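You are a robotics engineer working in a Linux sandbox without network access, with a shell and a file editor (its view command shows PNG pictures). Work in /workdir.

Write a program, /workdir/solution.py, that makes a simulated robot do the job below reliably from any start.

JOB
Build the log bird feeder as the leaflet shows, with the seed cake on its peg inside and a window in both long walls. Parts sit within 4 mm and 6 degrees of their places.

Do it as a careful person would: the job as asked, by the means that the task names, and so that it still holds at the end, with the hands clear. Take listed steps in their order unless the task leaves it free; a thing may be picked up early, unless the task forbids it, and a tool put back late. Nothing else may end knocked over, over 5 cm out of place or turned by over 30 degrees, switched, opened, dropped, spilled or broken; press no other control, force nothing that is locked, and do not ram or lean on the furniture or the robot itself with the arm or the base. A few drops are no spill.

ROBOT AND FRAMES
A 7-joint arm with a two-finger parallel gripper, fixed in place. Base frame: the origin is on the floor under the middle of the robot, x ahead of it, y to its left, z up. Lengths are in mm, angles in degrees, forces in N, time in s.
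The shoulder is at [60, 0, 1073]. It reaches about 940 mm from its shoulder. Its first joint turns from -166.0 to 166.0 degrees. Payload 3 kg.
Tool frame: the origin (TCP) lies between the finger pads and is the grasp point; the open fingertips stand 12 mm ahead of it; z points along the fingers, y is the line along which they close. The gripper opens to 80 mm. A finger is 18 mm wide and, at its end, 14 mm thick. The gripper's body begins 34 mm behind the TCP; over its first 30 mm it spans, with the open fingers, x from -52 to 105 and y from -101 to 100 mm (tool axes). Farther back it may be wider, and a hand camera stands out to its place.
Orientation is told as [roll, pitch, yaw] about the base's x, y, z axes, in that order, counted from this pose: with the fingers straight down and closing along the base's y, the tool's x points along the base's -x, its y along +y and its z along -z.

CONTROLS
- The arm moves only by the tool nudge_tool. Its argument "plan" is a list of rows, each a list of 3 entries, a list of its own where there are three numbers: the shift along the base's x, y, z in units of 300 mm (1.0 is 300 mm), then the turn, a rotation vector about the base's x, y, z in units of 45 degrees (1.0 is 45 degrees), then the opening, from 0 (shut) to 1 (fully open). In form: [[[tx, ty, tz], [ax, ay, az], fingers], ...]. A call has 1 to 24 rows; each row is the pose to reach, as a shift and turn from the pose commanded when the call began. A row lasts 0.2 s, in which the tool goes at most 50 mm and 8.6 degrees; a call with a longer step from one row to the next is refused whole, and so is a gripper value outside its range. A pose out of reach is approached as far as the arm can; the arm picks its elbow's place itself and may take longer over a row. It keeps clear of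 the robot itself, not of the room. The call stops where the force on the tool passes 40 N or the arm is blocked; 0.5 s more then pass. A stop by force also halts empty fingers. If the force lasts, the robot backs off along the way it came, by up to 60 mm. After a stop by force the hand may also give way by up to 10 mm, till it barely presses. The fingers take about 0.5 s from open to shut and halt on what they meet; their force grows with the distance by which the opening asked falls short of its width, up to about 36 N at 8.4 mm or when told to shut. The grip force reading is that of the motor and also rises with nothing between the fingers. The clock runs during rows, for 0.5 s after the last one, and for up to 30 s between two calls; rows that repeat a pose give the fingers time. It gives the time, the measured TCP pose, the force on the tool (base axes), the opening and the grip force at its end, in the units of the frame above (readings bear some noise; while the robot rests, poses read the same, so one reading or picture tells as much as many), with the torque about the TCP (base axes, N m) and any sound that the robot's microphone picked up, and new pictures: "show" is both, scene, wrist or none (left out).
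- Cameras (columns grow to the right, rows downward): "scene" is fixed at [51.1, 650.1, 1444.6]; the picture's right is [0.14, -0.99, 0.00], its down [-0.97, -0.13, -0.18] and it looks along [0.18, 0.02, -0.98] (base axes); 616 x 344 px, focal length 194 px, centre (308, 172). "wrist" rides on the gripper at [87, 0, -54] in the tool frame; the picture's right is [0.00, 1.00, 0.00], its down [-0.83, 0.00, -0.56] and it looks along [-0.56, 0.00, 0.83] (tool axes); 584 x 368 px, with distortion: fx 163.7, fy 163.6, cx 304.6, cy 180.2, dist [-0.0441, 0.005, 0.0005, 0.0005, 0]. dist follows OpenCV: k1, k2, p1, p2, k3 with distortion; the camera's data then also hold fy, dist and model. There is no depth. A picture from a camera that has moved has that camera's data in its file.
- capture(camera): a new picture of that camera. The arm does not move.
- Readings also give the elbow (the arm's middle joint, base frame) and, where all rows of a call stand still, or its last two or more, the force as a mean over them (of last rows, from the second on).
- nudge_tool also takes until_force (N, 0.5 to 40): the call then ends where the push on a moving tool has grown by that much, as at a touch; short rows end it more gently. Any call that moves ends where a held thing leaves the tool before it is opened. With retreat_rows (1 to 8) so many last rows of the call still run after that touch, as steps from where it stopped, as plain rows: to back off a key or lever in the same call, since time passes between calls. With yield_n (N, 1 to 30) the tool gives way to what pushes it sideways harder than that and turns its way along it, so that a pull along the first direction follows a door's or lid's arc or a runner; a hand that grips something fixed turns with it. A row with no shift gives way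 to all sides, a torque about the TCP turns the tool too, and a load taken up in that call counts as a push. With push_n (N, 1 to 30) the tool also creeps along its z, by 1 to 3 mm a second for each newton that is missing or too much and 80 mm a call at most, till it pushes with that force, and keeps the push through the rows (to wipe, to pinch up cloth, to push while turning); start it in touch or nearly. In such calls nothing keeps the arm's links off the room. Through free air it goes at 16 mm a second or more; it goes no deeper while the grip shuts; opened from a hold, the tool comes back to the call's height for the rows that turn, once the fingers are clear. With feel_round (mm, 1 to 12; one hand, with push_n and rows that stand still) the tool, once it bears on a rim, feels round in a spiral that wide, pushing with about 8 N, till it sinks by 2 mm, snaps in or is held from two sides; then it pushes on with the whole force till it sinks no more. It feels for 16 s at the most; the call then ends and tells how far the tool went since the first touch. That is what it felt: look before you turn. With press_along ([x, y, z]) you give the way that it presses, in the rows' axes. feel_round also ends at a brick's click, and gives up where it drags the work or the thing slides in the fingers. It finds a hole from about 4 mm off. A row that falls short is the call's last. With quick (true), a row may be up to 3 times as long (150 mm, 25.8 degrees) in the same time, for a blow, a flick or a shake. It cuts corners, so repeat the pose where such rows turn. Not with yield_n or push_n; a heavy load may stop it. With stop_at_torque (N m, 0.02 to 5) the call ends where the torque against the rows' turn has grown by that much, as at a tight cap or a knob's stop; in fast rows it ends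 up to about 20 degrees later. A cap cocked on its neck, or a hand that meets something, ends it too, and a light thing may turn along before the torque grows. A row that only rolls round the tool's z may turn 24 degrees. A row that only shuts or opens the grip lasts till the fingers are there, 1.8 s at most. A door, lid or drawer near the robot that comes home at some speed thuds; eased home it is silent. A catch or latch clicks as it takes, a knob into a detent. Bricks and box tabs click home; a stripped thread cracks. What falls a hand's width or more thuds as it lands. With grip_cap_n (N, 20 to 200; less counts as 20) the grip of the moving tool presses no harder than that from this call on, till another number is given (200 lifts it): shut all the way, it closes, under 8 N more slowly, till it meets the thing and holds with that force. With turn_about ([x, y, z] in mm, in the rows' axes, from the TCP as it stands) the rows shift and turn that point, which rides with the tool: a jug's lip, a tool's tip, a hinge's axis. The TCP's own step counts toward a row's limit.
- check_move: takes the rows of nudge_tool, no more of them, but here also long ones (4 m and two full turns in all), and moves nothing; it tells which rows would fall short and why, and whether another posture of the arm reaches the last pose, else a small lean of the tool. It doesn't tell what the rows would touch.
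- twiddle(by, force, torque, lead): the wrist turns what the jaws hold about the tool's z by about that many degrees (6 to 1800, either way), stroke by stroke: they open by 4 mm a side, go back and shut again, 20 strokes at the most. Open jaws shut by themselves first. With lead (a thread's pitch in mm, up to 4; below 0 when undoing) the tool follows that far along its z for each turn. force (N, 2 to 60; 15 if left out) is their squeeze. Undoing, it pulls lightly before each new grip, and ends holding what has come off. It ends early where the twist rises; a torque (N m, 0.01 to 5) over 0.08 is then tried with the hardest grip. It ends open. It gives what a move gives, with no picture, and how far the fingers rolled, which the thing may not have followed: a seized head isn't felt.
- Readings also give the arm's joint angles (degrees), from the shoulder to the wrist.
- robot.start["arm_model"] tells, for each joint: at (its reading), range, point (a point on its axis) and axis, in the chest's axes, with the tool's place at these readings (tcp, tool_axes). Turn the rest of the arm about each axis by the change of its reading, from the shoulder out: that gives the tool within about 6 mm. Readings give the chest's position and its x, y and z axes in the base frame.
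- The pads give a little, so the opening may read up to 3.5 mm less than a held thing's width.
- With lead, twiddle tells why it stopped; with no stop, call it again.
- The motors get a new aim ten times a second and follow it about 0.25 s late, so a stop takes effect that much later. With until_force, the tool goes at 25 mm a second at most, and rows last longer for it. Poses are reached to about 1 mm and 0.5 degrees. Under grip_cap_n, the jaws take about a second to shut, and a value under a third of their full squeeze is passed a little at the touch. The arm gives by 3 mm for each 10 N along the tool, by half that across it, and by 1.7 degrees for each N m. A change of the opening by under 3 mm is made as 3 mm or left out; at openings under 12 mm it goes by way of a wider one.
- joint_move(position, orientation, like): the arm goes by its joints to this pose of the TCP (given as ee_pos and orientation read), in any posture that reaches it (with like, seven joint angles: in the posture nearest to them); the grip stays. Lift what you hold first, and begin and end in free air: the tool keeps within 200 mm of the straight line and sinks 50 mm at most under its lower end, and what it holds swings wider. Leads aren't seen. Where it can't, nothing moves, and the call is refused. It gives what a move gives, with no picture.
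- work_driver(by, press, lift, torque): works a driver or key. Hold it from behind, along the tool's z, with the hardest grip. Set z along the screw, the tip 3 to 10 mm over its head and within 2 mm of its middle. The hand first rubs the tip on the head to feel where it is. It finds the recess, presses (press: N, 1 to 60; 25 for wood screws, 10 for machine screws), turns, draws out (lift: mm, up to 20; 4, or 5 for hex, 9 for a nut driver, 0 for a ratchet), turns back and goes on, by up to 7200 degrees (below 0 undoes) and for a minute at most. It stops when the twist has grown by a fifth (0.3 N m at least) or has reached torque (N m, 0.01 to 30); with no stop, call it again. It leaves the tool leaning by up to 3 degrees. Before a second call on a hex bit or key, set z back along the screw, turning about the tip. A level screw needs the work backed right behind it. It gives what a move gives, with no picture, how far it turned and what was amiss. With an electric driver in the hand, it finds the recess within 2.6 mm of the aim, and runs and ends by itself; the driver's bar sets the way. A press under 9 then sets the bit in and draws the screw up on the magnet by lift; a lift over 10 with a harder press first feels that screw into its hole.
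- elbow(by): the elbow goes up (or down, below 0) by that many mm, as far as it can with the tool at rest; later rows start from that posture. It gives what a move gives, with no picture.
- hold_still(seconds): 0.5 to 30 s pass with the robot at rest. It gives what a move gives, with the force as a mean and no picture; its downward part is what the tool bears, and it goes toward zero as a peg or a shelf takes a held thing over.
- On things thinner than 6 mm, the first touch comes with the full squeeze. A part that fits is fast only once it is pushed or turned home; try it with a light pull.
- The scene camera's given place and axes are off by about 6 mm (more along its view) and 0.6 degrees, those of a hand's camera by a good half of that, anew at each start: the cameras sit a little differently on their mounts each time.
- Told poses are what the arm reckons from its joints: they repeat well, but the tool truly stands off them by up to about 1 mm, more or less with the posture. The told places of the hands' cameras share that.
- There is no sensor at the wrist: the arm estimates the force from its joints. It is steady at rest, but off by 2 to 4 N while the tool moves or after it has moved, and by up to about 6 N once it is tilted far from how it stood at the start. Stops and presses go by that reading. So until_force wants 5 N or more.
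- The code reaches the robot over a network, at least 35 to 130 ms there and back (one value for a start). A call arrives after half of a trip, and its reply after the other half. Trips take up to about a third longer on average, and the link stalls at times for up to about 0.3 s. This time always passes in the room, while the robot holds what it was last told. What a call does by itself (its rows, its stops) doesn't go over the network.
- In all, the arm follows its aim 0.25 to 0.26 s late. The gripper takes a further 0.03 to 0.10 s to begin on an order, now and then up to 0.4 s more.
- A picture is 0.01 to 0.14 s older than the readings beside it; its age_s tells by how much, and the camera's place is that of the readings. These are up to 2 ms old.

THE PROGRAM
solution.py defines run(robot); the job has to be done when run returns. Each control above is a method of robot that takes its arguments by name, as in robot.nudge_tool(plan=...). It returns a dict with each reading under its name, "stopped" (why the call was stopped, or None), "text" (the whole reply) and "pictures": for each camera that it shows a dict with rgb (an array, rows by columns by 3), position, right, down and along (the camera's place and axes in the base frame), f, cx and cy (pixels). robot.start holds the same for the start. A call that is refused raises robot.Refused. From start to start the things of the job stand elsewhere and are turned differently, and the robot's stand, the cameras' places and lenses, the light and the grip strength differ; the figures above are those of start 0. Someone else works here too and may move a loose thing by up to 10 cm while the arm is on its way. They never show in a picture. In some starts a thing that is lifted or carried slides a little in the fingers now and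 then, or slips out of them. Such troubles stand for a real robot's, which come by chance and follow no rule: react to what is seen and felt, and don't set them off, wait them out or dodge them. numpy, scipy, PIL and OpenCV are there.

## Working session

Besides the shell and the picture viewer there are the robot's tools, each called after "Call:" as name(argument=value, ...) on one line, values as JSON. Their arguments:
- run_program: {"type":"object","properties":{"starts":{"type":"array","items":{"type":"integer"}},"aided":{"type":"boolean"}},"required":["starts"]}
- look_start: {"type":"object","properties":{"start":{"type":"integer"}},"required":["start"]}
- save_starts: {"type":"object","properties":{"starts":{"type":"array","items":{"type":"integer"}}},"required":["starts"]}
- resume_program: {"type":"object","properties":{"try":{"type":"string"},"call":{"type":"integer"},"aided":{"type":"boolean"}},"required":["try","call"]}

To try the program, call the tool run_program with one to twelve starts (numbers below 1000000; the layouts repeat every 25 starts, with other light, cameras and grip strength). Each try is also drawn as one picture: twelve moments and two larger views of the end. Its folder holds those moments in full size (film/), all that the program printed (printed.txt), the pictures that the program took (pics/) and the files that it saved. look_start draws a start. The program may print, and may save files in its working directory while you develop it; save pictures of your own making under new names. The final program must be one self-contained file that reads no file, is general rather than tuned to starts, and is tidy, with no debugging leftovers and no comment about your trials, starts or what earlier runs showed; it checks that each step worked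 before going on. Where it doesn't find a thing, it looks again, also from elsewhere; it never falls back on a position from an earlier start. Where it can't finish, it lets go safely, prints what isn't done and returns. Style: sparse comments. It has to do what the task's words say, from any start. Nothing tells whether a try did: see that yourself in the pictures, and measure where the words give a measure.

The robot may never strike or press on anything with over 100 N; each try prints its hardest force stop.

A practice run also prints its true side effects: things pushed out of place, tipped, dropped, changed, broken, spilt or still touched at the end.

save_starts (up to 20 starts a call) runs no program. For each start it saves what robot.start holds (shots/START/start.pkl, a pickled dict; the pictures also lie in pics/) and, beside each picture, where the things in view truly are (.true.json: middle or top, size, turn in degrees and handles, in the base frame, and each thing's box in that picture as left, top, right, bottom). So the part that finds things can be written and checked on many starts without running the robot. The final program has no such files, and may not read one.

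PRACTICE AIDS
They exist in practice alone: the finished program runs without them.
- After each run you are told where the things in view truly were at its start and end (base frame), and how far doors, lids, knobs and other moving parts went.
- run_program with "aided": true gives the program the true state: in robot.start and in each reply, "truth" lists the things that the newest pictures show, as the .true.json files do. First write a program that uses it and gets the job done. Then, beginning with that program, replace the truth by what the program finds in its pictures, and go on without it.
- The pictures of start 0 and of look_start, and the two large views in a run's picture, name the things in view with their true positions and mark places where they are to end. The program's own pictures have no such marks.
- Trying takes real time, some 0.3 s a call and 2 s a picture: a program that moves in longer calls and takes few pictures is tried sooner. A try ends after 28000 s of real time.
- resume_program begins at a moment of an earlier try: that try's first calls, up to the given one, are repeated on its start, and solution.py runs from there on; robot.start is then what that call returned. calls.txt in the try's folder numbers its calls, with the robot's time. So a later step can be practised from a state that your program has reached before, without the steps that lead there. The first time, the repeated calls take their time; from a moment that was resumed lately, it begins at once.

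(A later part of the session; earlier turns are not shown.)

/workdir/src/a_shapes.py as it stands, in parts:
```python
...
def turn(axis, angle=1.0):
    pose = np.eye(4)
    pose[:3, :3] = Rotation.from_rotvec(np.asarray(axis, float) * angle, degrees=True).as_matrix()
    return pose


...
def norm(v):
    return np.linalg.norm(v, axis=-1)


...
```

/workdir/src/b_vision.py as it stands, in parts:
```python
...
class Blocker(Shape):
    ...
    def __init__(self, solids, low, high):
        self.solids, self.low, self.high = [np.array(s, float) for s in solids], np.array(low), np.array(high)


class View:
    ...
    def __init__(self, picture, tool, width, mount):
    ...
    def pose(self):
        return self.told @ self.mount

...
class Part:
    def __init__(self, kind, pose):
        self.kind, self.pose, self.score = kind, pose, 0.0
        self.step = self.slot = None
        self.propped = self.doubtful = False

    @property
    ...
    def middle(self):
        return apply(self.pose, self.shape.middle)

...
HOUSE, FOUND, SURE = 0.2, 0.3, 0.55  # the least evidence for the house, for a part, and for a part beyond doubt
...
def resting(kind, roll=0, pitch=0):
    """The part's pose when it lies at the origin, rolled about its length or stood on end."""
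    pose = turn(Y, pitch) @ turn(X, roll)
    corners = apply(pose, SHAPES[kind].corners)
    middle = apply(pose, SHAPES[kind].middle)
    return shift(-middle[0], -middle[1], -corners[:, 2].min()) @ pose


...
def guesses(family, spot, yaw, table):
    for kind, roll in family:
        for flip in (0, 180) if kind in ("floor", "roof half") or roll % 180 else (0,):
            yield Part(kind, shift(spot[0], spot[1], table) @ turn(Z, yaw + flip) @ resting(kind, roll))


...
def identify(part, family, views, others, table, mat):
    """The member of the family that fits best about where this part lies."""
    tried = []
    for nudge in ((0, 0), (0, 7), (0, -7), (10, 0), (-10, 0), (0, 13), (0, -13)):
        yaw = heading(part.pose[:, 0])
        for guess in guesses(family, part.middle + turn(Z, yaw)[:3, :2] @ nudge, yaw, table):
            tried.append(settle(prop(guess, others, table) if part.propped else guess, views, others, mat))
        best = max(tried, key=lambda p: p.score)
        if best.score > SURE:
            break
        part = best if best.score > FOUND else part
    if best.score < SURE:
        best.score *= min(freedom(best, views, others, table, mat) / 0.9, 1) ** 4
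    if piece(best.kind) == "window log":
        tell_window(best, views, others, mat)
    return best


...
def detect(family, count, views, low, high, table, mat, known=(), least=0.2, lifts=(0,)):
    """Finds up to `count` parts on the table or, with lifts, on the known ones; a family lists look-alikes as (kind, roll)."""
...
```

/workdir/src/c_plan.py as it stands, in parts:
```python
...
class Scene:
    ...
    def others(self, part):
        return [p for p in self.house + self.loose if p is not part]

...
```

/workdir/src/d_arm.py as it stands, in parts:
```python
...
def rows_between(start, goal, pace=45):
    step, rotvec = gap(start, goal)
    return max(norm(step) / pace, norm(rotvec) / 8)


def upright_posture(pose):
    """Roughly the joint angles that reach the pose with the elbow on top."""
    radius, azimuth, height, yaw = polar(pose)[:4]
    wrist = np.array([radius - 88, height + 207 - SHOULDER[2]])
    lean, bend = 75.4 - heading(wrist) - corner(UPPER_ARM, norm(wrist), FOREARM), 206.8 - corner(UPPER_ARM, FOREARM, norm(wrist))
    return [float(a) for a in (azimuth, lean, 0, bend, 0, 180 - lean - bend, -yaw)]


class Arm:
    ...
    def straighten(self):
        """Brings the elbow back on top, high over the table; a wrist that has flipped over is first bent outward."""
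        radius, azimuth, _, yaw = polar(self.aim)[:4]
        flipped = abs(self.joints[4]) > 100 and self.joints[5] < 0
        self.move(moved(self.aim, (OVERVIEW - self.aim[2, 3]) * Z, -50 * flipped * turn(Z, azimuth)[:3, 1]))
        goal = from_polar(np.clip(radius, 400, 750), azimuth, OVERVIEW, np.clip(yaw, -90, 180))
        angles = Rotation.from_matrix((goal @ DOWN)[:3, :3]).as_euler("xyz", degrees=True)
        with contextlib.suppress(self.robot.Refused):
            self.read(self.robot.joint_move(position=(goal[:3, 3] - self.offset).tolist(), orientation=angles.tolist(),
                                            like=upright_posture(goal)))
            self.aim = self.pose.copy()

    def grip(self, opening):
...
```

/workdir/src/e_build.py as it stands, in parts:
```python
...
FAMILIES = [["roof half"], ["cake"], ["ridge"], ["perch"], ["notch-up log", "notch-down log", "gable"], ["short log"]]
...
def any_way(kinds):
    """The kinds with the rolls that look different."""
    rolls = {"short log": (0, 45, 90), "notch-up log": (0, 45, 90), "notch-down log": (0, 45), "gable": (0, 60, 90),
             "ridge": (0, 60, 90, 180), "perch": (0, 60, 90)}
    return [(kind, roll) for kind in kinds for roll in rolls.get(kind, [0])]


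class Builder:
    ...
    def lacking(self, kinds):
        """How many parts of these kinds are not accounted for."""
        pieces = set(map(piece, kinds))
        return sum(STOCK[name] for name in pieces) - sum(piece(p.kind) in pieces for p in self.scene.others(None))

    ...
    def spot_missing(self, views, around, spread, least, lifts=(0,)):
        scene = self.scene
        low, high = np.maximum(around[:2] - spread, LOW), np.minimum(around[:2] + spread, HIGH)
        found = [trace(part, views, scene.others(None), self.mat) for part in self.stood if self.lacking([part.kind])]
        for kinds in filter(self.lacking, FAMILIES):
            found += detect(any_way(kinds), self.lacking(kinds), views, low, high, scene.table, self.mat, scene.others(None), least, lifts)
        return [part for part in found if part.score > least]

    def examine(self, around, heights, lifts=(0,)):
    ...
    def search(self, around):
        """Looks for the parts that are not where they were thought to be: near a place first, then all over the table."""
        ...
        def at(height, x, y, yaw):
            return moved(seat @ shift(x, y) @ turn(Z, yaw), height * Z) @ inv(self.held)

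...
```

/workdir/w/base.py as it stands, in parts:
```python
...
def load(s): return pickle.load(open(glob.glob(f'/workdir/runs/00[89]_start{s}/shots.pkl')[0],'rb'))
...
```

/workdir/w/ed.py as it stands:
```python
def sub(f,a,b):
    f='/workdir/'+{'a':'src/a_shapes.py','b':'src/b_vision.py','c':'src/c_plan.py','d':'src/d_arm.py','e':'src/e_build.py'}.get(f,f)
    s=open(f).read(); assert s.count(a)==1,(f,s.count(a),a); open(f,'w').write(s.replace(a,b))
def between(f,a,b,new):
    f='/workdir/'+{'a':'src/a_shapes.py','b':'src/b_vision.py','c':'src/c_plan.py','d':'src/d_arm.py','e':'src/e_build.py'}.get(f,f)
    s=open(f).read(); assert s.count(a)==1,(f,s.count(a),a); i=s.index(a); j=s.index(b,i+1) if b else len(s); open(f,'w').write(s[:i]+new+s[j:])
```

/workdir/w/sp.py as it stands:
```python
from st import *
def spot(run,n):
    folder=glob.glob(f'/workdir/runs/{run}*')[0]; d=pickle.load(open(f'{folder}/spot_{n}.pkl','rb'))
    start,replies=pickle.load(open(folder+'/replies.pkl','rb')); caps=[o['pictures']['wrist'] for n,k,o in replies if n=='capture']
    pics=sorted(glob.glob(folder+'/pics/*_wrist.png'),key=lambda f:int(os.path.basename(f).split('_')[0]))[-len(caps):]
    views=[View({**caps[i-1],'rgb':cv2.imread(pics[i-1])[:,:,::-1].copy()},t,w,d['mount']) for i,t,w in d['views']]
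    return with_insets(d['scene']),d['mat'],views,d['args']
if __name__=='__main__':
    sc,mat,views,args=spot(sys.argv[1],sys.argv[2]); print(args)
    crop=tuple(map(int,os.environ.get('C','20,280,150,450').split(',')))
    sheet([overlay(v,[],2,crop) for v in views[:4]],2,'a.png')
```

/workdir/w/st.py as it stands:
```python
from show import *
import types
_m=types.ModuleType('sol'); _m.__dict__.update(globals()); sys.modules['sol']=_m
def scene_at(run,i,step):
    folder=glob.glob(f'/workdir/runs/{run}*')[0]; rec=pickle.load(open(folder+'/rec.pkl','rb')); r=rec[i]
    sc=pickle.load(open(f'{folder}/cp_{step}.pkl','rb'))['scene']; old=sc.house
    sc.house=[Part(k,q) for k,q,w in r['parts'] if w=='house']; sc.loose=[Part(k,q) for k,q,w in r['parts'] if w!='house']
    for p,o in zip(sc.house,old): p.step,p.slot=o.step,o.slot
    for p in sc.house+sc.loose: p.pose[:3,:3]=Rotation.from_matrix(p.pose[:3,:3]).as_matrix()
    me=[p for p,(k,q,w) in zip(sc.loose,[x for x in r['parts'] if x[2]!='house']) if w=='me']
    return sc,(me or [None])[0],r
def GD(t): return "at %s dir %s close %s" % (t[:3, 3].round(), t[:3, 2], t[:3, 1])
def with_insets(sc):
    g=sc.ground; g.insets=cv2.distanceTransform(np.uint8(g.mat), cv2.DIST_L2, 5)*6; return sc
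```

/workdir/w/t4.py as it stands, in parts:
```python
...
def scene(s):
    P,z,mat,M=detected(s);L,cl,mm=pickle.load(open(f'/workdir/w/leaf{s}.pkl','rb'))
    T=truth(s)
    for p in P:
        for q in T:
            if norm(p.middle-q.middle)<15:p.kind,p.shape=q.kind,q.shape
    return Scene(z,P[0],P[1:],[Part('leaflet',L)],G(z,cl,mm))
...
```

```bash
cd /workdir; sed -n '/=== STEP 7/,/=== STEP 8/p' runs/051_start521/log.txt | cut -c1-120 | grep -vE "straighten|house True| ring " | head -62; cd w; OMP_NUM_THREADS=1 python3 show.py 051_start521 | tr '|' '\n' | grep gable | tr '\n' ' '
```

```text
 288  468  837 === STEP 7 gable
 288  468  838 pick gable [430. 637. 765.] c1.8 at [27.  0. 35.] dir [ 0.  0. -1.] close [0. 1. 0.] open 40
 290  473  843   there True gable 0.67 [ 0.36 -0.17  0.    0.   -0.    0.01]
 293  478  848   grip 17.5 40.7
 296  484  858   held 0.49 [-0.15 -0.01 -0.23 -0.29  0.14 -0.18] w 17.5
 298  485  861   held 0.49 [-0.12 -0.01 -0.15  0.04  0.09 -0.03] w 17.5
 298  485  862   slot [-0.2  -1.41  0.    0.    0.   -0.03]
 300  487  865   insert from [-0.8   0.59  8.96 -0.06  0.13  0.26]
 301  489  868      down [-0.25  0.31  5.41 -0.06  0.23  0.26] [-3.3, 0.3, 1.6]
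 305  499  890      down [ 1.5   0.71 -0.49 -0.06  0.23  0.26] [-1.8, 0.4, 4.4]
 305  499  890   inserted -0.5
 309  502  897   slot [ 0.15  1.49  0.   -0.   -0.   -0.05]
 309  502  897     seat gable 0.58 [-0.65 -1.07  0.07 -0.3   0.11  0.46] 1.9
 309  502  897   seated 0.58 [-0.51  0.42  0.   -0.   -0.    0.41]
 309  502  898 pick gable [631. 575. 765.] c9.1 at [-9.  0. 44.] dir [ 0.   -0.14 -0.99] close [ 0.    0.99 -0.14] open 
 311  506  901   there True gable 0.48 [-0.15  0.44 -0.   -0.    0.   -0.03]
 314  510  906   grip 17.5 41.1
 317  514  913   held 0.44 [-0.66  0.57  0.33  0.98  0.74 -0.08] w 17.5
 319  516  916   held 0.45 [ 0.51  0.1  -0.41  0.06 -0.06  0.07] w 17.5
 319  516  917   slot [ 0.41 -1.45 -0.    0.    0.   -0.04]
 321  518  920   insert from [-0.45  1.04  8.48  0.34 -0.12 -0.01]
 322  520  923      down [-0.48  0.62  5.74 -0.06  0.07  0.19] [-3.0, 0.7, 0.8]
 326  531  956   INSERT FAILED 5.4
 329  533  963   held 0.50 [-0.09 -0.31  0.09 -0.13  0.09 -0.27] w 17.5
 329  533  965   slot [ 0.4  -1.46  0.    0.    0.   -0.06]
 331  537  970   insert from [ 0.52  1.13  9.3  -0.08 -0.34 -0.02]
 332  539  975      down [ 0.26  1.18  6.67 -0.08 -0.74 -0.02] [-2.7, 0.5, 1.7]
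 334  542  985      down [0.25 1.06 4.87 0.21 0.36 0.09] [-4.3, 0.5, 1.1]
 338  554 1023   INSERT FAILED 4.7
 341  556 1029   held 0.51 [-0.05  0.25  0.2   0.06  0.08  0.02] w 17.5
 341  556 1031   slot [ 0.31 -1.42  0.    0.    0.   -0.04]
 343  560 1036   insert from [ 0.09  1.39  8.62  0.08 -0.06 -0.01]
 344  561 1040      down [ 0.28  1.22  5.91  0.08  0.04 -0.01] [-3.2, 1.3, 2.9]
 348  573 1077   INSERT FAILED 5.6
 352  581 1094   held 0.59 [-0.38  0.33 -0.63  0.31  0.5  -0.07] w 17.5
 354  582 1097   held 0.62 [ 0.25  0.25  0.24  0.15 -0.33  0.19] w 17.5
 354  582 1097   slot [ 0.37 -1.42  0.    0.    0.   -0.03]
 356  584 1102   insert from [ 0.04 -1.16  8.27  0.04  0.22  0.33]
 357  586 1107      down [ 0.13 -1.02  5.69  0.04  0.12  0.33] [-4.1, 0.3, 1.9]
 361  598 1145   INSERT FAILED 5.2
 364  600 1150   held 0.64 [ 0.16  0.06  0.09 -0.12 -0.11  0.07] w 17.5
 364  600 1151   slot [ 0.61 -1.44  0.    0.    0.   -0.01]
 366  602 1154   insert from [ 0.47 -0.7   8.56 -0.07 -0.29  0.38]
 367  604 1157      down [ 0.39 -0.71  5.81 -0.08  0.01  0.38] [-3.3, 0.3, 1.2]
 371  616 1193   INSERT FAILED 5.1
 374  618 1199   held 0.65 [-0.08 -0.05  0.11 -0.12 -0.11  0.08] w 17.5
 374  618 1200   slot [ 0.88 -1.46  0.   -0.    0.   -0.01]
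 376  621 1206   insert from [ 0.43 -1.03  8.45  0.   -0.4   0.39]
 377  623 1210      down [-0.05 -0.72  5.88 -0.1   0.    0.49] [-2.7, -1.5, 1.7]
 381  635 1247   INSERT FAILED 5.5
 385  642 1264   held 0.42 [-0.46 -0.42  0.45 -0.09  0.15 -0.12] w 17.5
 387  644 1267   held 0.51 [ 0.21  0.15 -0.39  0.1   0.04  0.06] w 17.5
 387  644 1267   slot [ 0.95 -1.45  0.   -0.    0.   -0.  ]
 389  646 1271   insert from [-0.57  1.12  8.43  0.01  0.19  0.28]
 390  648 1275      down [-0.85  1.21  6.01  0.01  0.29  0.28] [-1.8, -0.5, 0.1]
 394  660 1311   INSERT FAILED 5.9
 397  662 1317   held 0.45 [-0.28  0.14  0.17  0.4   0.22  0.03] w 17.5
 397  662 1319   slot [ 0.88 -1.43  0.   -0.    0.   -0.  ]
 399  665 1326   insert from [-0.02  1.05  8.91 -0.08 -0.1   0.36]
 400  667 1330      down [-0.56  0.56  2.76 -0.08 -0.4   0.36] [-1.1, 1.2, 4.0]
 403  673 1346      down [ 0.75  0.73 -0.31  0.21  0.61  0.96] [-3.9, 0.4, 6.0]
 403  673 1346   inserted -0.3
 74 there gable   75 held gable   76 held gable   77 slot gable   79 seated gable   80 there gable   81 held gable   82 held gable   83 slot gable   84 held gable   85 slot gable   86 held gable   87 slot gable   88 held gable   89 held gable   90 slot gable   91 held gable   92 slot gable   93 held gable   94 slot gable   95 held gable   96 held gable   97 slot gable   98 held gable   99 slot gable   101 seated gable  
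```

```bash
cd /workdir; awk '$1>=321 && $1<=326 || $1>=356 && $1<=361 || $1>=399 && $1<=408' runs/051_start521/log.txt | cut -c1-110; cd w; K=3 C=90,260,190,420 N=2 OMP_NUM_THREADS=1 python3 show.py 051_start521 83 90 94 99
```

```text
 321  518  920   insert from [-0.45  1.04  8.48  0.34 -0.12 -0.01]
 322  520  923      down [-0.48  0.62  5.74 -0.06  0.07  0.19] [-3.0, 0.7, 0.8]
 323  522  928      ring [-0.31  0.87  5.39 -0.16  0.37  0.29] [-1.7, 1.1, 1.8]
 324  524  935      ring [ 1.02  0.66  5.39 -0.16  0.37  0.19] [-1.8, 1.5, 1.9]
 325  528  944      ring [ 1.25  0.94  5.54 -0.06  0.07  0.59] [-3.1, 0.5, 3.9]
 326  531  956      ring [ 1.27  0.38  5.41 -0.06  0.27  0.29] [-1.7, 0.5, 2.8]
 326  531  956   INSERT FAILED 5.4
 356  584 1102   insert from [ 0.04 -1.16  8.27  0.04  0.22  0.33]
 357  586 1107      down [ 0.13 -1.02  5.69  0.04  0.12  0.33] [-4.1, 0.3, 1.9]
 358  588 1113      ring [-0.24 -1.11  5.59  0.14  0.12  0.43] [-4.2, 0.8, 5.4]
 359  591 1122      ring [ 0.59 -1.56  5.79 -0.16  0.12  0.43] [-4.5, 0.0, 3.6]
 360  594 1134      ring [ 1.18 -0.6   5.34  0.05 -0.18  0.33] [-3.8, 0.8, 2.0]
 361  598 1145      ring [ 1.59 -0.87  5.16  0.05 -0.28  0.23] [-4.6, 2.1, 2.3]
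 361  598 1145   INSERT FAILED 5.2
 399  665 1326   insert from [-0.02  1.05  8.91 -0.08 -0.1   0.36]
 400  667 1330      down [-0.56  0.56  2.76 -0.08 -0.4   0.36] [-1.1, 1.2, 4.0]
 401  669 1336      ring [ 0.39  0.68  2.28 -0.28 -0.5   0.75] [-0.4, 0.3, 4.7]
 402  672 1343      ring [0.65 0.96 1.26 0.12 0.21 0.76] [-1.3, 0.6, 3.4]
 403  673 1346      down [ 0.75  0.73 -0.31  0.21  0.61  0.96] [-3.9, 0.4, 6.0]
 403  673 1346   inserted -0.3
 407  677 1356   house True [0.31, 0.31] [-0.52  0.17 -0.52  0.   -0.    0.02]
 407  677 1356   slot [-0.72  1.41  0.    0.   -0.   -0.  ]
 407  677 1356     seat gable 0.55 [ 0.64 -0.69  0.26  0.02 -0.03  0.3 ] 1.3
 407  677 1356   seated 0.55 [-0.07  0.72  0.    0.   -0.    0.3 ]
 407  677 1356 === STEP 8 ridge
 407  677 1360 pick ridge [563. 166. 760.] c0.0 at [ 0.  0. 20.] dir [ 0.  0. -1.] close [0. 1. 0.] open 36
```

View /workdir/w/a.png

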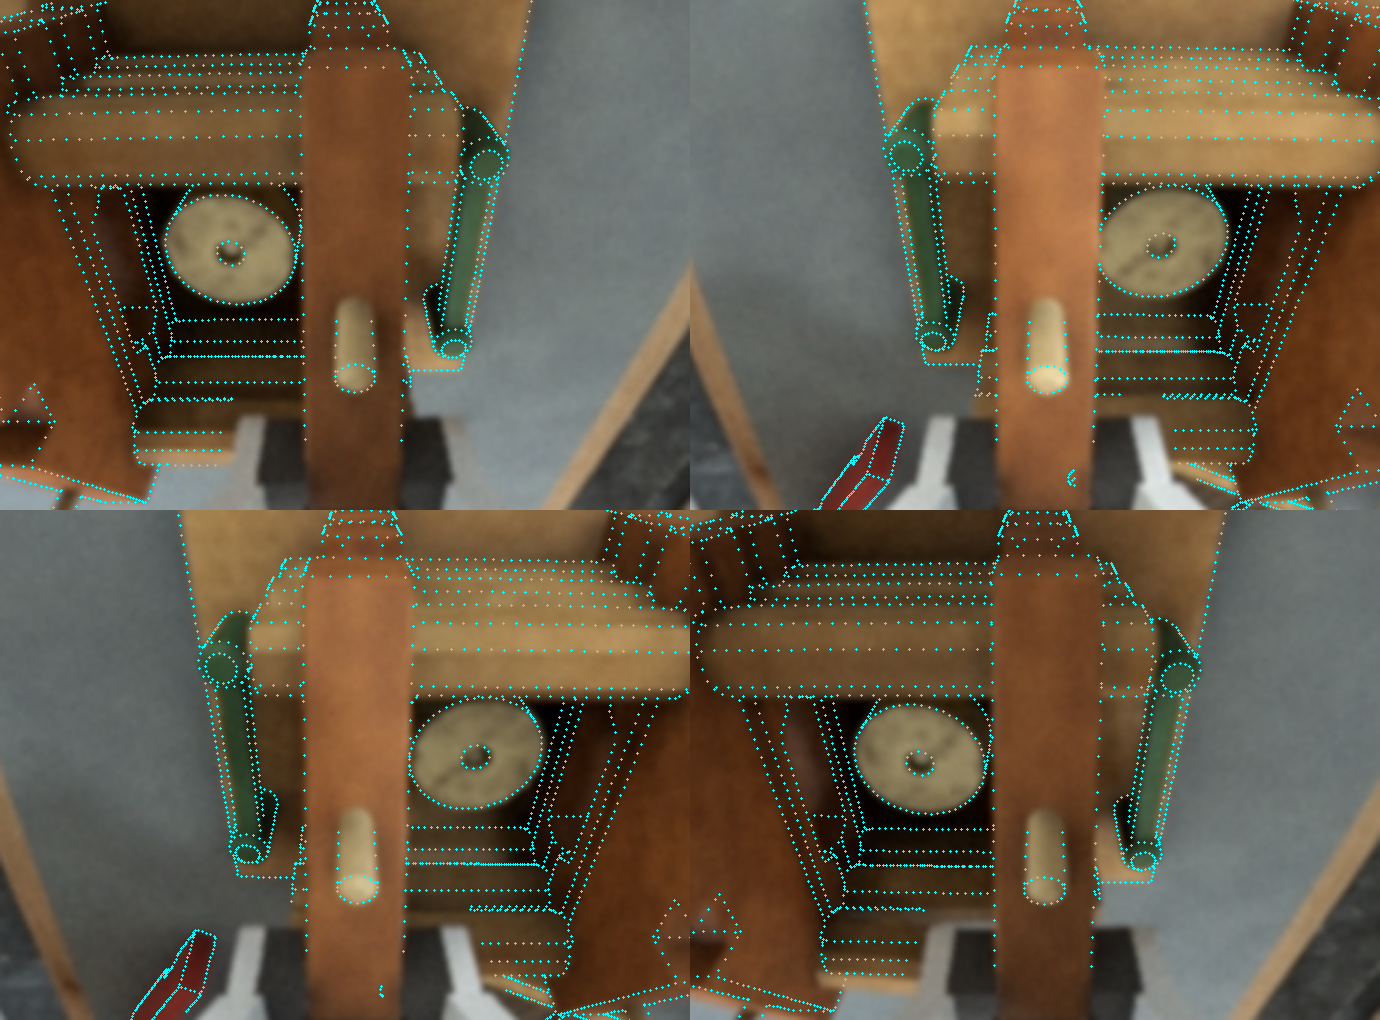

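```bash
cd /workdir/w; cat > ins4.py <<'E'
import re,glob,sys,numpy as np,collections
np.set_printoptions(precision=2,suppress=True,linewidth=200)
V=lambda s: np.array([float(x) for x in re.findall(r'-?\d+\.?\d*(?:e-?\d+)?',s)])
R=collections.defaultdict(list)
for r in sys.argv[1:]:
  for f in sorted(glob.glob(f'/workdir/runs/{r}_*/log.txt')):
    kind=None; seq=[]; tries=0
    for l in open(f):
        m=re.search(r'pick ([a-z -]+) \[.*at \[(.*?)\] dir \[(.*?)\] close \[(.*?)\]',l)
        if m: kind=m.group(1); at=V(m.group(2)); sg=np.sign(V(m.group(4))[1]) or 1; tries=0; rings=0
        m=re.search(r'(insert from|down|ring) \[(.*?)\]',l)
        if m:
            if m.group(1)=='insert from': seq=[]; tries+=1
            rings+=m.group(1)=='ring'
            seq.append(V(m.group(2)))
        if '  inserted' in l and len(seq)>1:
            s=np.array([sg,sg,1,sg,sg,1]); R[kind].append(np.r_[seq[0]*s,seq[-1]*s,rings,tries,at[0]*sg,at[2],seq[1][2]])
for k,v in R.items():
    v=np.array(v); hard=v[:,12]>0
    print('%-15s n %d, with rings %d, >=4 rings %d, retried %d'%(k,len(v),hard.sum(),(v[:,12]>=4).sum(),(v[:,13]>1).sum()))
    for name,sel in (('easy',~hard),('hard',hard&(v[:,16]>3.5))):
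        if sel.sum()>2: print('   ',name,sel.sum(),'from xy,yaw',v[sel][:,[0,1,5]].mean(0),v[sel][:,[0,1,5]].std(0),'end',v[sel][:,[6,7,11]].mean(0),v[sel][:,[6,7,11]].std(0),'z %.2f'%v[sel,8].mean())
g=np.array(R['gable']); 
for lo,hi in((-50,-20),(-20,-5),(-5,5),(5,20),(20,50)):
    s=(g[:,14]>=lo)&(g[:,14]<hi)
    if s.any(): print('gable held at',lo,hi,s.sum(),'rings %.1f'%g[s,12].mean(),'end x %.2f +- %.2f'%(g[s,6].mean(),g[s,6].std()),'pitch %.2f'%g[s,10].mean())
E
OMP_NUM_THREADS=1 python3 ins4.py 043 044 045 049 050 051
```

```text
cake            n 72, with rings 6, >=4 rings 0, retried 0
    easy 66 from xy,yaw [ 0.07  0.01 -0.03] [0.37 0.42 0.17] end [ 0.2  -0.01 -0.03] [0.38 0.37 0.16] z -0.93
    hard 4 from xy,yaw [0.43 0.04 0.  ] [0.26 0.69 0.23] end [ 1.   -0.01  0.7 ] [0.17 0.34 0.17] z -1.13
short log       n 429, with rings 107, >=4 rings 11, retried 6
    easy 322 from xy,yaw [-0.01 -0.04  0.02] [0.41 0.4  0.19] end [ 0.05 -0.12  0.02] [0.38 0.38 0.18] z 0.31
    hard 86 from xy,yaw [ 0.18 -0.18 -0.01] [0.42 0.44 0.19] end [ 0.86 -0.24  0.1 ] [0.74 0.41 0.2 ] z 0.42
notch-up log    n 144, with rings 39, >=4 rings 5, retried 2
    easy 105 from xy,yaw [ 0.03  0.05 -0.  ] [0.38 0.41 0.19] end [ 0.03 -0.13 -0.01] [0.36 0.42 0.17] z 0.14
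    hard 27 from xy,yaw [0.27 0.04 0.02] [0.45 0.54 0.2 ] end [ 0.78 -0.21  0.18] [0.77 0.44 0.28] z 0.20
notch-down log  n 143, with rings 25, >=4 rings 1, retried 1
    easy 118 from xy,yaw [-0.09  0.04 -0.01] [0.41 0.37 0.18] end [ 0.02 -0.15 -0.  ] [0.44 0.42 0.16] z 0.17
    hard 17 from xy,yaw [ 0.33 -0.03  0.07] [0.48 0.56 0.23] end [ 1.06 -0.16  0.26] [0.38 0.46 0.22] z 0.23
perch           n 71, with rings 32, >=4 rings 4, retried 1
    easy 39 from xy,yaw [-0.05  0.09 -0.01] [0.35 0.43 0.18] end [ 0.1  -0.01 -0.01] [0.32 0.29 0.17] z 0.92
    hard 20 from xy,yaw [-0.08 -0.03 -0.  ] [0.6  0.59 0.14] end [ 0.28 -0.05  0.14] [0.45 0.26 0.22] z 1.07
gable           n 140, with rings 76, >=4 rings 29, retried 6
    easy 64 from xy,yaw [-0.12  0.03  0.01] [0.42 0.38 0.18] end [-0.14 -0.07  0.01] [0.47 0.41 0.17] z -0.53
    hard 44 from xy,yaw [-0.16  0.06 -0.02] [0.51 0.57 0.16] end [ 1.25 -0.27  0.41] [0.79 0.5  0.24] z -0.48
ridge           n 69, with rings 6, >=4 rings 2, retried 2
    easy 63 from xy,yaw [0.01 0.09 0.01] [0.5  0.45 0.24] end [ 0.03 -0.04  0.  ] [0.49 0.4  0.25] z 0.64
roof half       n 139, with rings 16, >=4 rings 3, retried 2
    easy 123 from xy,yaw [-0.16  2.51  0.01] [0.46 9.71 0.2 ] end [ 0.1  -0.13  0.01] [0.55 0.53 0.19] z 0.08
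    hard 3 from xy,yaw [-0.37 -1.93 -0.06] [0.69 8.95 0.24] end [-0.49  0.27  0.57] [1.15 0.58 0.21] z -1.03
gable held at -50 -20 9 rings 3.4 end x 0.22 +- 0.87 pitch 0.22
gable held at -20 -5 27 rings 3.0 end x 0.39 +- 1.00 pitch 0.10
gable held at -5 5 81 rings 1.9 end x 0.59 +- 0.89 pitch 0.17
gable held at 5 20 8 rings 2.1 end x 0.89 +- 0.63 pitch 0.17
gable held at 20 50 15 rings 2.3 end x 0.91 +- 0.75 pitch -0.03
```

```bash
cd /workdir/w; cat > t38.py <<'E'
import pickle,glob,numpy as np,sys
np.set_printoptions(precision=2,suppress=True,linewidth=200)
def misses(f):
    st,R=pickle.load(open(f,'rb')); aim=np.array(st['ee_pos'],float); out=[]
    for i,(n,k,o) in enumerate(R):
        if n=='capture': continue
        p=np.array(o['ee_pos'])
        if n=='joint_move': out.append((i+1,'J',p-np.array(k['position']))); aim=p; continue
        line=np.array(k['plan'][-1][0])*300; miss=p-aim-line
        if o['stopped'] and 'until_force' in k and np.linalg.norm(line)>0.5:
            aim=aim+line*np.clip(1+miss@line/(line@line),0,1); out.append((i+1,'F',miss))
        elif o['stopped'] or np.linalg.norm(miss)>5: aim=p; out.append((i+1,'R',miss))
        else: aim=aim+line; out.append((i+1,'free' if np.linalg.norm(line)>15 and 'until_force' not in k else 'small',miss))
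    return out
if __name__=='__main__':
    o=misses('/workdir/runs/051_start521/replies.pkl'); seg=[]
    for i,t,m in o+[(0,'J',np.zeros(3))]:
        if t=='free': seg.append(m)
        if t in 'JR':
            if seg: print('  n',len(seg),'mean',np.mean(seg,0),'sd',np.std(seg,0))
            print(i,t,m); seg=[]
    M=[];W=[];J=[]
    for f in glob.glob('/workdir/runs/05[01]_*/replies.pkl'):
        seg=[];j=None
        for i,t,m in misses(f)+[(0,'R',np.zeros(3))]:
            if t=='free': seg.append(m)
            if t in 'JR':
                if len(seg)>12:
                    M.append(np.mean(seg,0)); W.append(np.std(seg,0))
                    if j is not None: J.append(np.r_[j,M[-1]])
                seg=[]; j=m if t=='J' else None
    M,W,J=map(np.array,(M,W,J)); print(len(M),'segment means rms',np.sqrt((M**2).mean(0)),'mean',M.mean(0),'within',W.mean(0))
    print('after joint_move: miss of joint move rms',np.sqrt((J[:,:3]**2).mean(0)),'corr with next mean',[round(np.corrcoef(J[:,k],J[:,3+k])[0,1],2) for k in range(3)],len(J))
E
OMP_NUM_THREADS=1 python3 t38.py
```

```text
  n 7 mean [-0.05 -0.26 -0.26] sd [0.25 0.3  0.09]
15 J [ 0.35 -0.17 -0.2 ]
  n 27 mean [-0.22  0.3   0.09] sd [0.34 0.45 0.43]
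73 R [-0.54  0.53 -0.1 ]
  n 19 mean [-0.41 -0.06 -0.39] sd [0.31 0.29 0.46]
131 J [ 0.46  0.96 -0.18]
  n 90 mean [-0.57 -0.98 -0.4 ] sd [0.37 0.36 0.49]
0 J [0. 0. 0.]
78 segment means rms [0.28 0.28 0.24] mean [-0.1  -0.02 -0.03] within [0.35 0.34 0.39]
after joint_move: miss of joint move rms [0.29 0.32 0.27] corr with next mean [np.float64(-0.85), np.float64(-0.86), np.float64(-0.69)] 52
```

```bash
cd /workdir/w; cat > e3.py <<'E'
from ed import *
sub('d', '''                                            like=upright_posture(goal)))
            self.aim = self.pose.copy()
''', '''                                            like=upright_posture(goal)))
            self.aim = goal if rows_between(goal, self.pose, 5) < 1 and not self.stopped else self.pose.copy()
''')
sub('b', '''    def __init__(self, kind, pose):
        self.kind, self.pose, self.score = kind, pose, 0.0
        self.step = self.slot = None
        self.propped = self.doubtful = False
''', '''    def __init__(self, kind, pose, propped=False):
        self.kind, self.pose, self.propped = kind, pose, propped
        self.score, self.doubtful = 0.0, False
        self.step = self.slot = None
''')
sub('b', '''@ turn(Z, yaw + flip) @ resting(kind, roll))
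''', '''@ turn(Z, yaw + flip) @ resting(kind, roll), propped=roll % 45 > 0)
''')
sub('b', '''        best = max(tried, key=lambda p: p.score)
        if best.score > SURE:
''', '''        best = max(tried, key=lambda p: p.score - 0.06 * p.propped)
        if best.score > SURE:
''')
sub('e', '''    """The kinds with the rolls that look different."""
    rolls = {"short log": (0, 45, 90), "notch-up log": (0, 45, 90), "notch-down log": (0, 45), "gable": (0, 60, 90),
             "ridge": (0, 60, 90, 180), "perch": (0, 60, 90)}
''', '''    """The kinds with the rolls that look different; at 30 and 60 degrees a part leans on something."""
    rolls = {"short log": (0, 45, 90), "notch-up log": (0, 45, 90), "notch-down log": (0, 45), "gable": (0, 30, 60, 90),
             "ridge": (0, 30, 60, 90, 180), "perch": (0, 30, 60, 90)}
''')
sub('e', '''        for kinds in filter(self.lacking, FAMILIES):
            found += detect(any_way(kinds), self.lacking(kinds), views, low, high, scene.table, self.mat, scene.others(None), least, lifts)
''', '''        for kinds in filter(self.lacking, FAMILIES):
            family = any_way(kind for kind in kinds if self.lacking([kind]))
            found += detect(family, self.lacking(kinds), views, low, high, scene.table, self.mat, scene.others(None), least, lifts)
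''')
E
python3 e3.py; cat > t39.py <<'E'
"""replays every recorded spot_missing call with the present code"""
from sp import *
import re
B=Builder.__new__(Builder); B.stood=[]
for run in sys.argv[1:]:
  for folder in sorted(glob.glob(f'/workdir/runs/{run}*')):
    old=[l for l in open(folder+'/log.txt') if 'spotted' in l]
    for n in range(1,len(old)+1):
        sc,mat,views,args=spot(os.path.basename(folder),n); B.scene,B.mat=sc,mat
        if not any(map(B.lacking,FAMILIES)): continue
        t0=time.time(); f=B.spot_missing(views,*args)
        o=re.findall(r"\('([a-z -]+)', array\(\[(.*?)\]\), (?:np.float64\()?([\d.]+)\)?, array\(\[(.*?)\]\), (\w+)",old[n-1])
        same=len(o)==len(f) and all(a[0]==p.kind and norm(np.array(eval(a[1]))-p.middle)<3 and (a[4]=='True')==p.propped for a,p in zip(o,f))
        if not same: print(os.path.basename(folder),n,len(views),'%.0fs'%(time.time()-t0),'old',[(a[0],a[1].replace(' ',''),a[2],a[4]) for a in o],'new',[(p.kind,p.middle.round(),round(float(p.score),2),p.pose[2,:3],p.propped) for p in f],flush=True)
        else: print('.',end='',flush=True)
E
(OMP_NUM_THREADS=1 python3 t39.py 051 049 > o1.txt 2>&1 &) ; OMP_NUM_THREADS=1 timeout 560 python3 t39.py 050 045 > o2.txt 2>&1; sleep 5; cat o1.txt; echo; cat o2.txt
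```

```text
...........051_start517 4 7 17s old [('notch-up log', '429.,584.,748.', '0.19', 'False')] new [('gable', array([437., 578., 768.]), 0.48, array([-0.01,  0.58,  0.82]), True)]
..051_start517 7 7 16s old [('notch-down log', '429.,584.,751.', '0.19', 'False')] new [('gable', array([437., 579., 768.]), 0.48, array([-0.01,  0.57,  0.82]), True)]
...................
050_start500 1 1 1s old [] new [('gable', array([252., 640., 765.]), 0.68, array([ 0., -0.,  1.]), False)]
..................................................
```

```bash
cd /workdir; ls; wc -l src/*.py; cat mk.sh; cat dev.txt; ls runs | tail -5; cat w/t37.py
```

```text
__pycache__
bak
dev.txt
mk.sh
pics
resume.txt
runs
shots
solution.py
src
start0
w
   232 src/a_shapes.py
   616 src/b_vision.py
   362 src/c_plan.py
   111 src/d_arm.py
   597 src/e_build.py
  1918 total
#!/bin/bash
cd /workdir; if [ "$1" = final ]; then cat src/[a-y]_*.py > solution.py; else cat src/[a-y]_*.py w/dev.py > solution.py; fi; python3 -m py_compile solution.py && wc -l solution.py
051_start518
051_start519
051_start520
051_start521
051_start522
from sp import *
sc,mat,views,args=spot('051_start517',3); around=args[0]
for fam in ([('gable',r) for r in (0,60,90)],[('gable',r) for r in (0,30,60,90)]):
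  for lifts in ((0,),(0,25,60,95)):
    t0=time.time(); f=detect(fam,1,views,around[:2]-260,around[:2]+260,sc.table,mat,sc.others(None),0.05,lifts)
    print(fam,lifts,[(p.kind,p.middle,p.score,p.pose[2,:3],p.propped) for p in f],'%.1f s'%(time.time()-t0))
for roll in (-60,-45,-30,-15,15,30,45,60):
    p=Part('gable',shift(437,581,sc.table)@turn(Z,55)@resting('gable',roll)); p.propped=True
    refit(p,views,sc.others(None),mat); a=p.score; refit(p,views,sc.others(None),mat); print(roll,'%.2f %.2f'%(a,p.score),p.middle,p.pose[2,:3])
    if p.score>0.45: best=p
sc.loose.append(best); slots=sc.open_slots(7)
for name,g in (('grasp',sc.grasp(best,sc.others(best),slots)),('push',sc.push(best))):
    print(name,g.cost,None if g.tool is None else GD(g.tool),g.slide)
```

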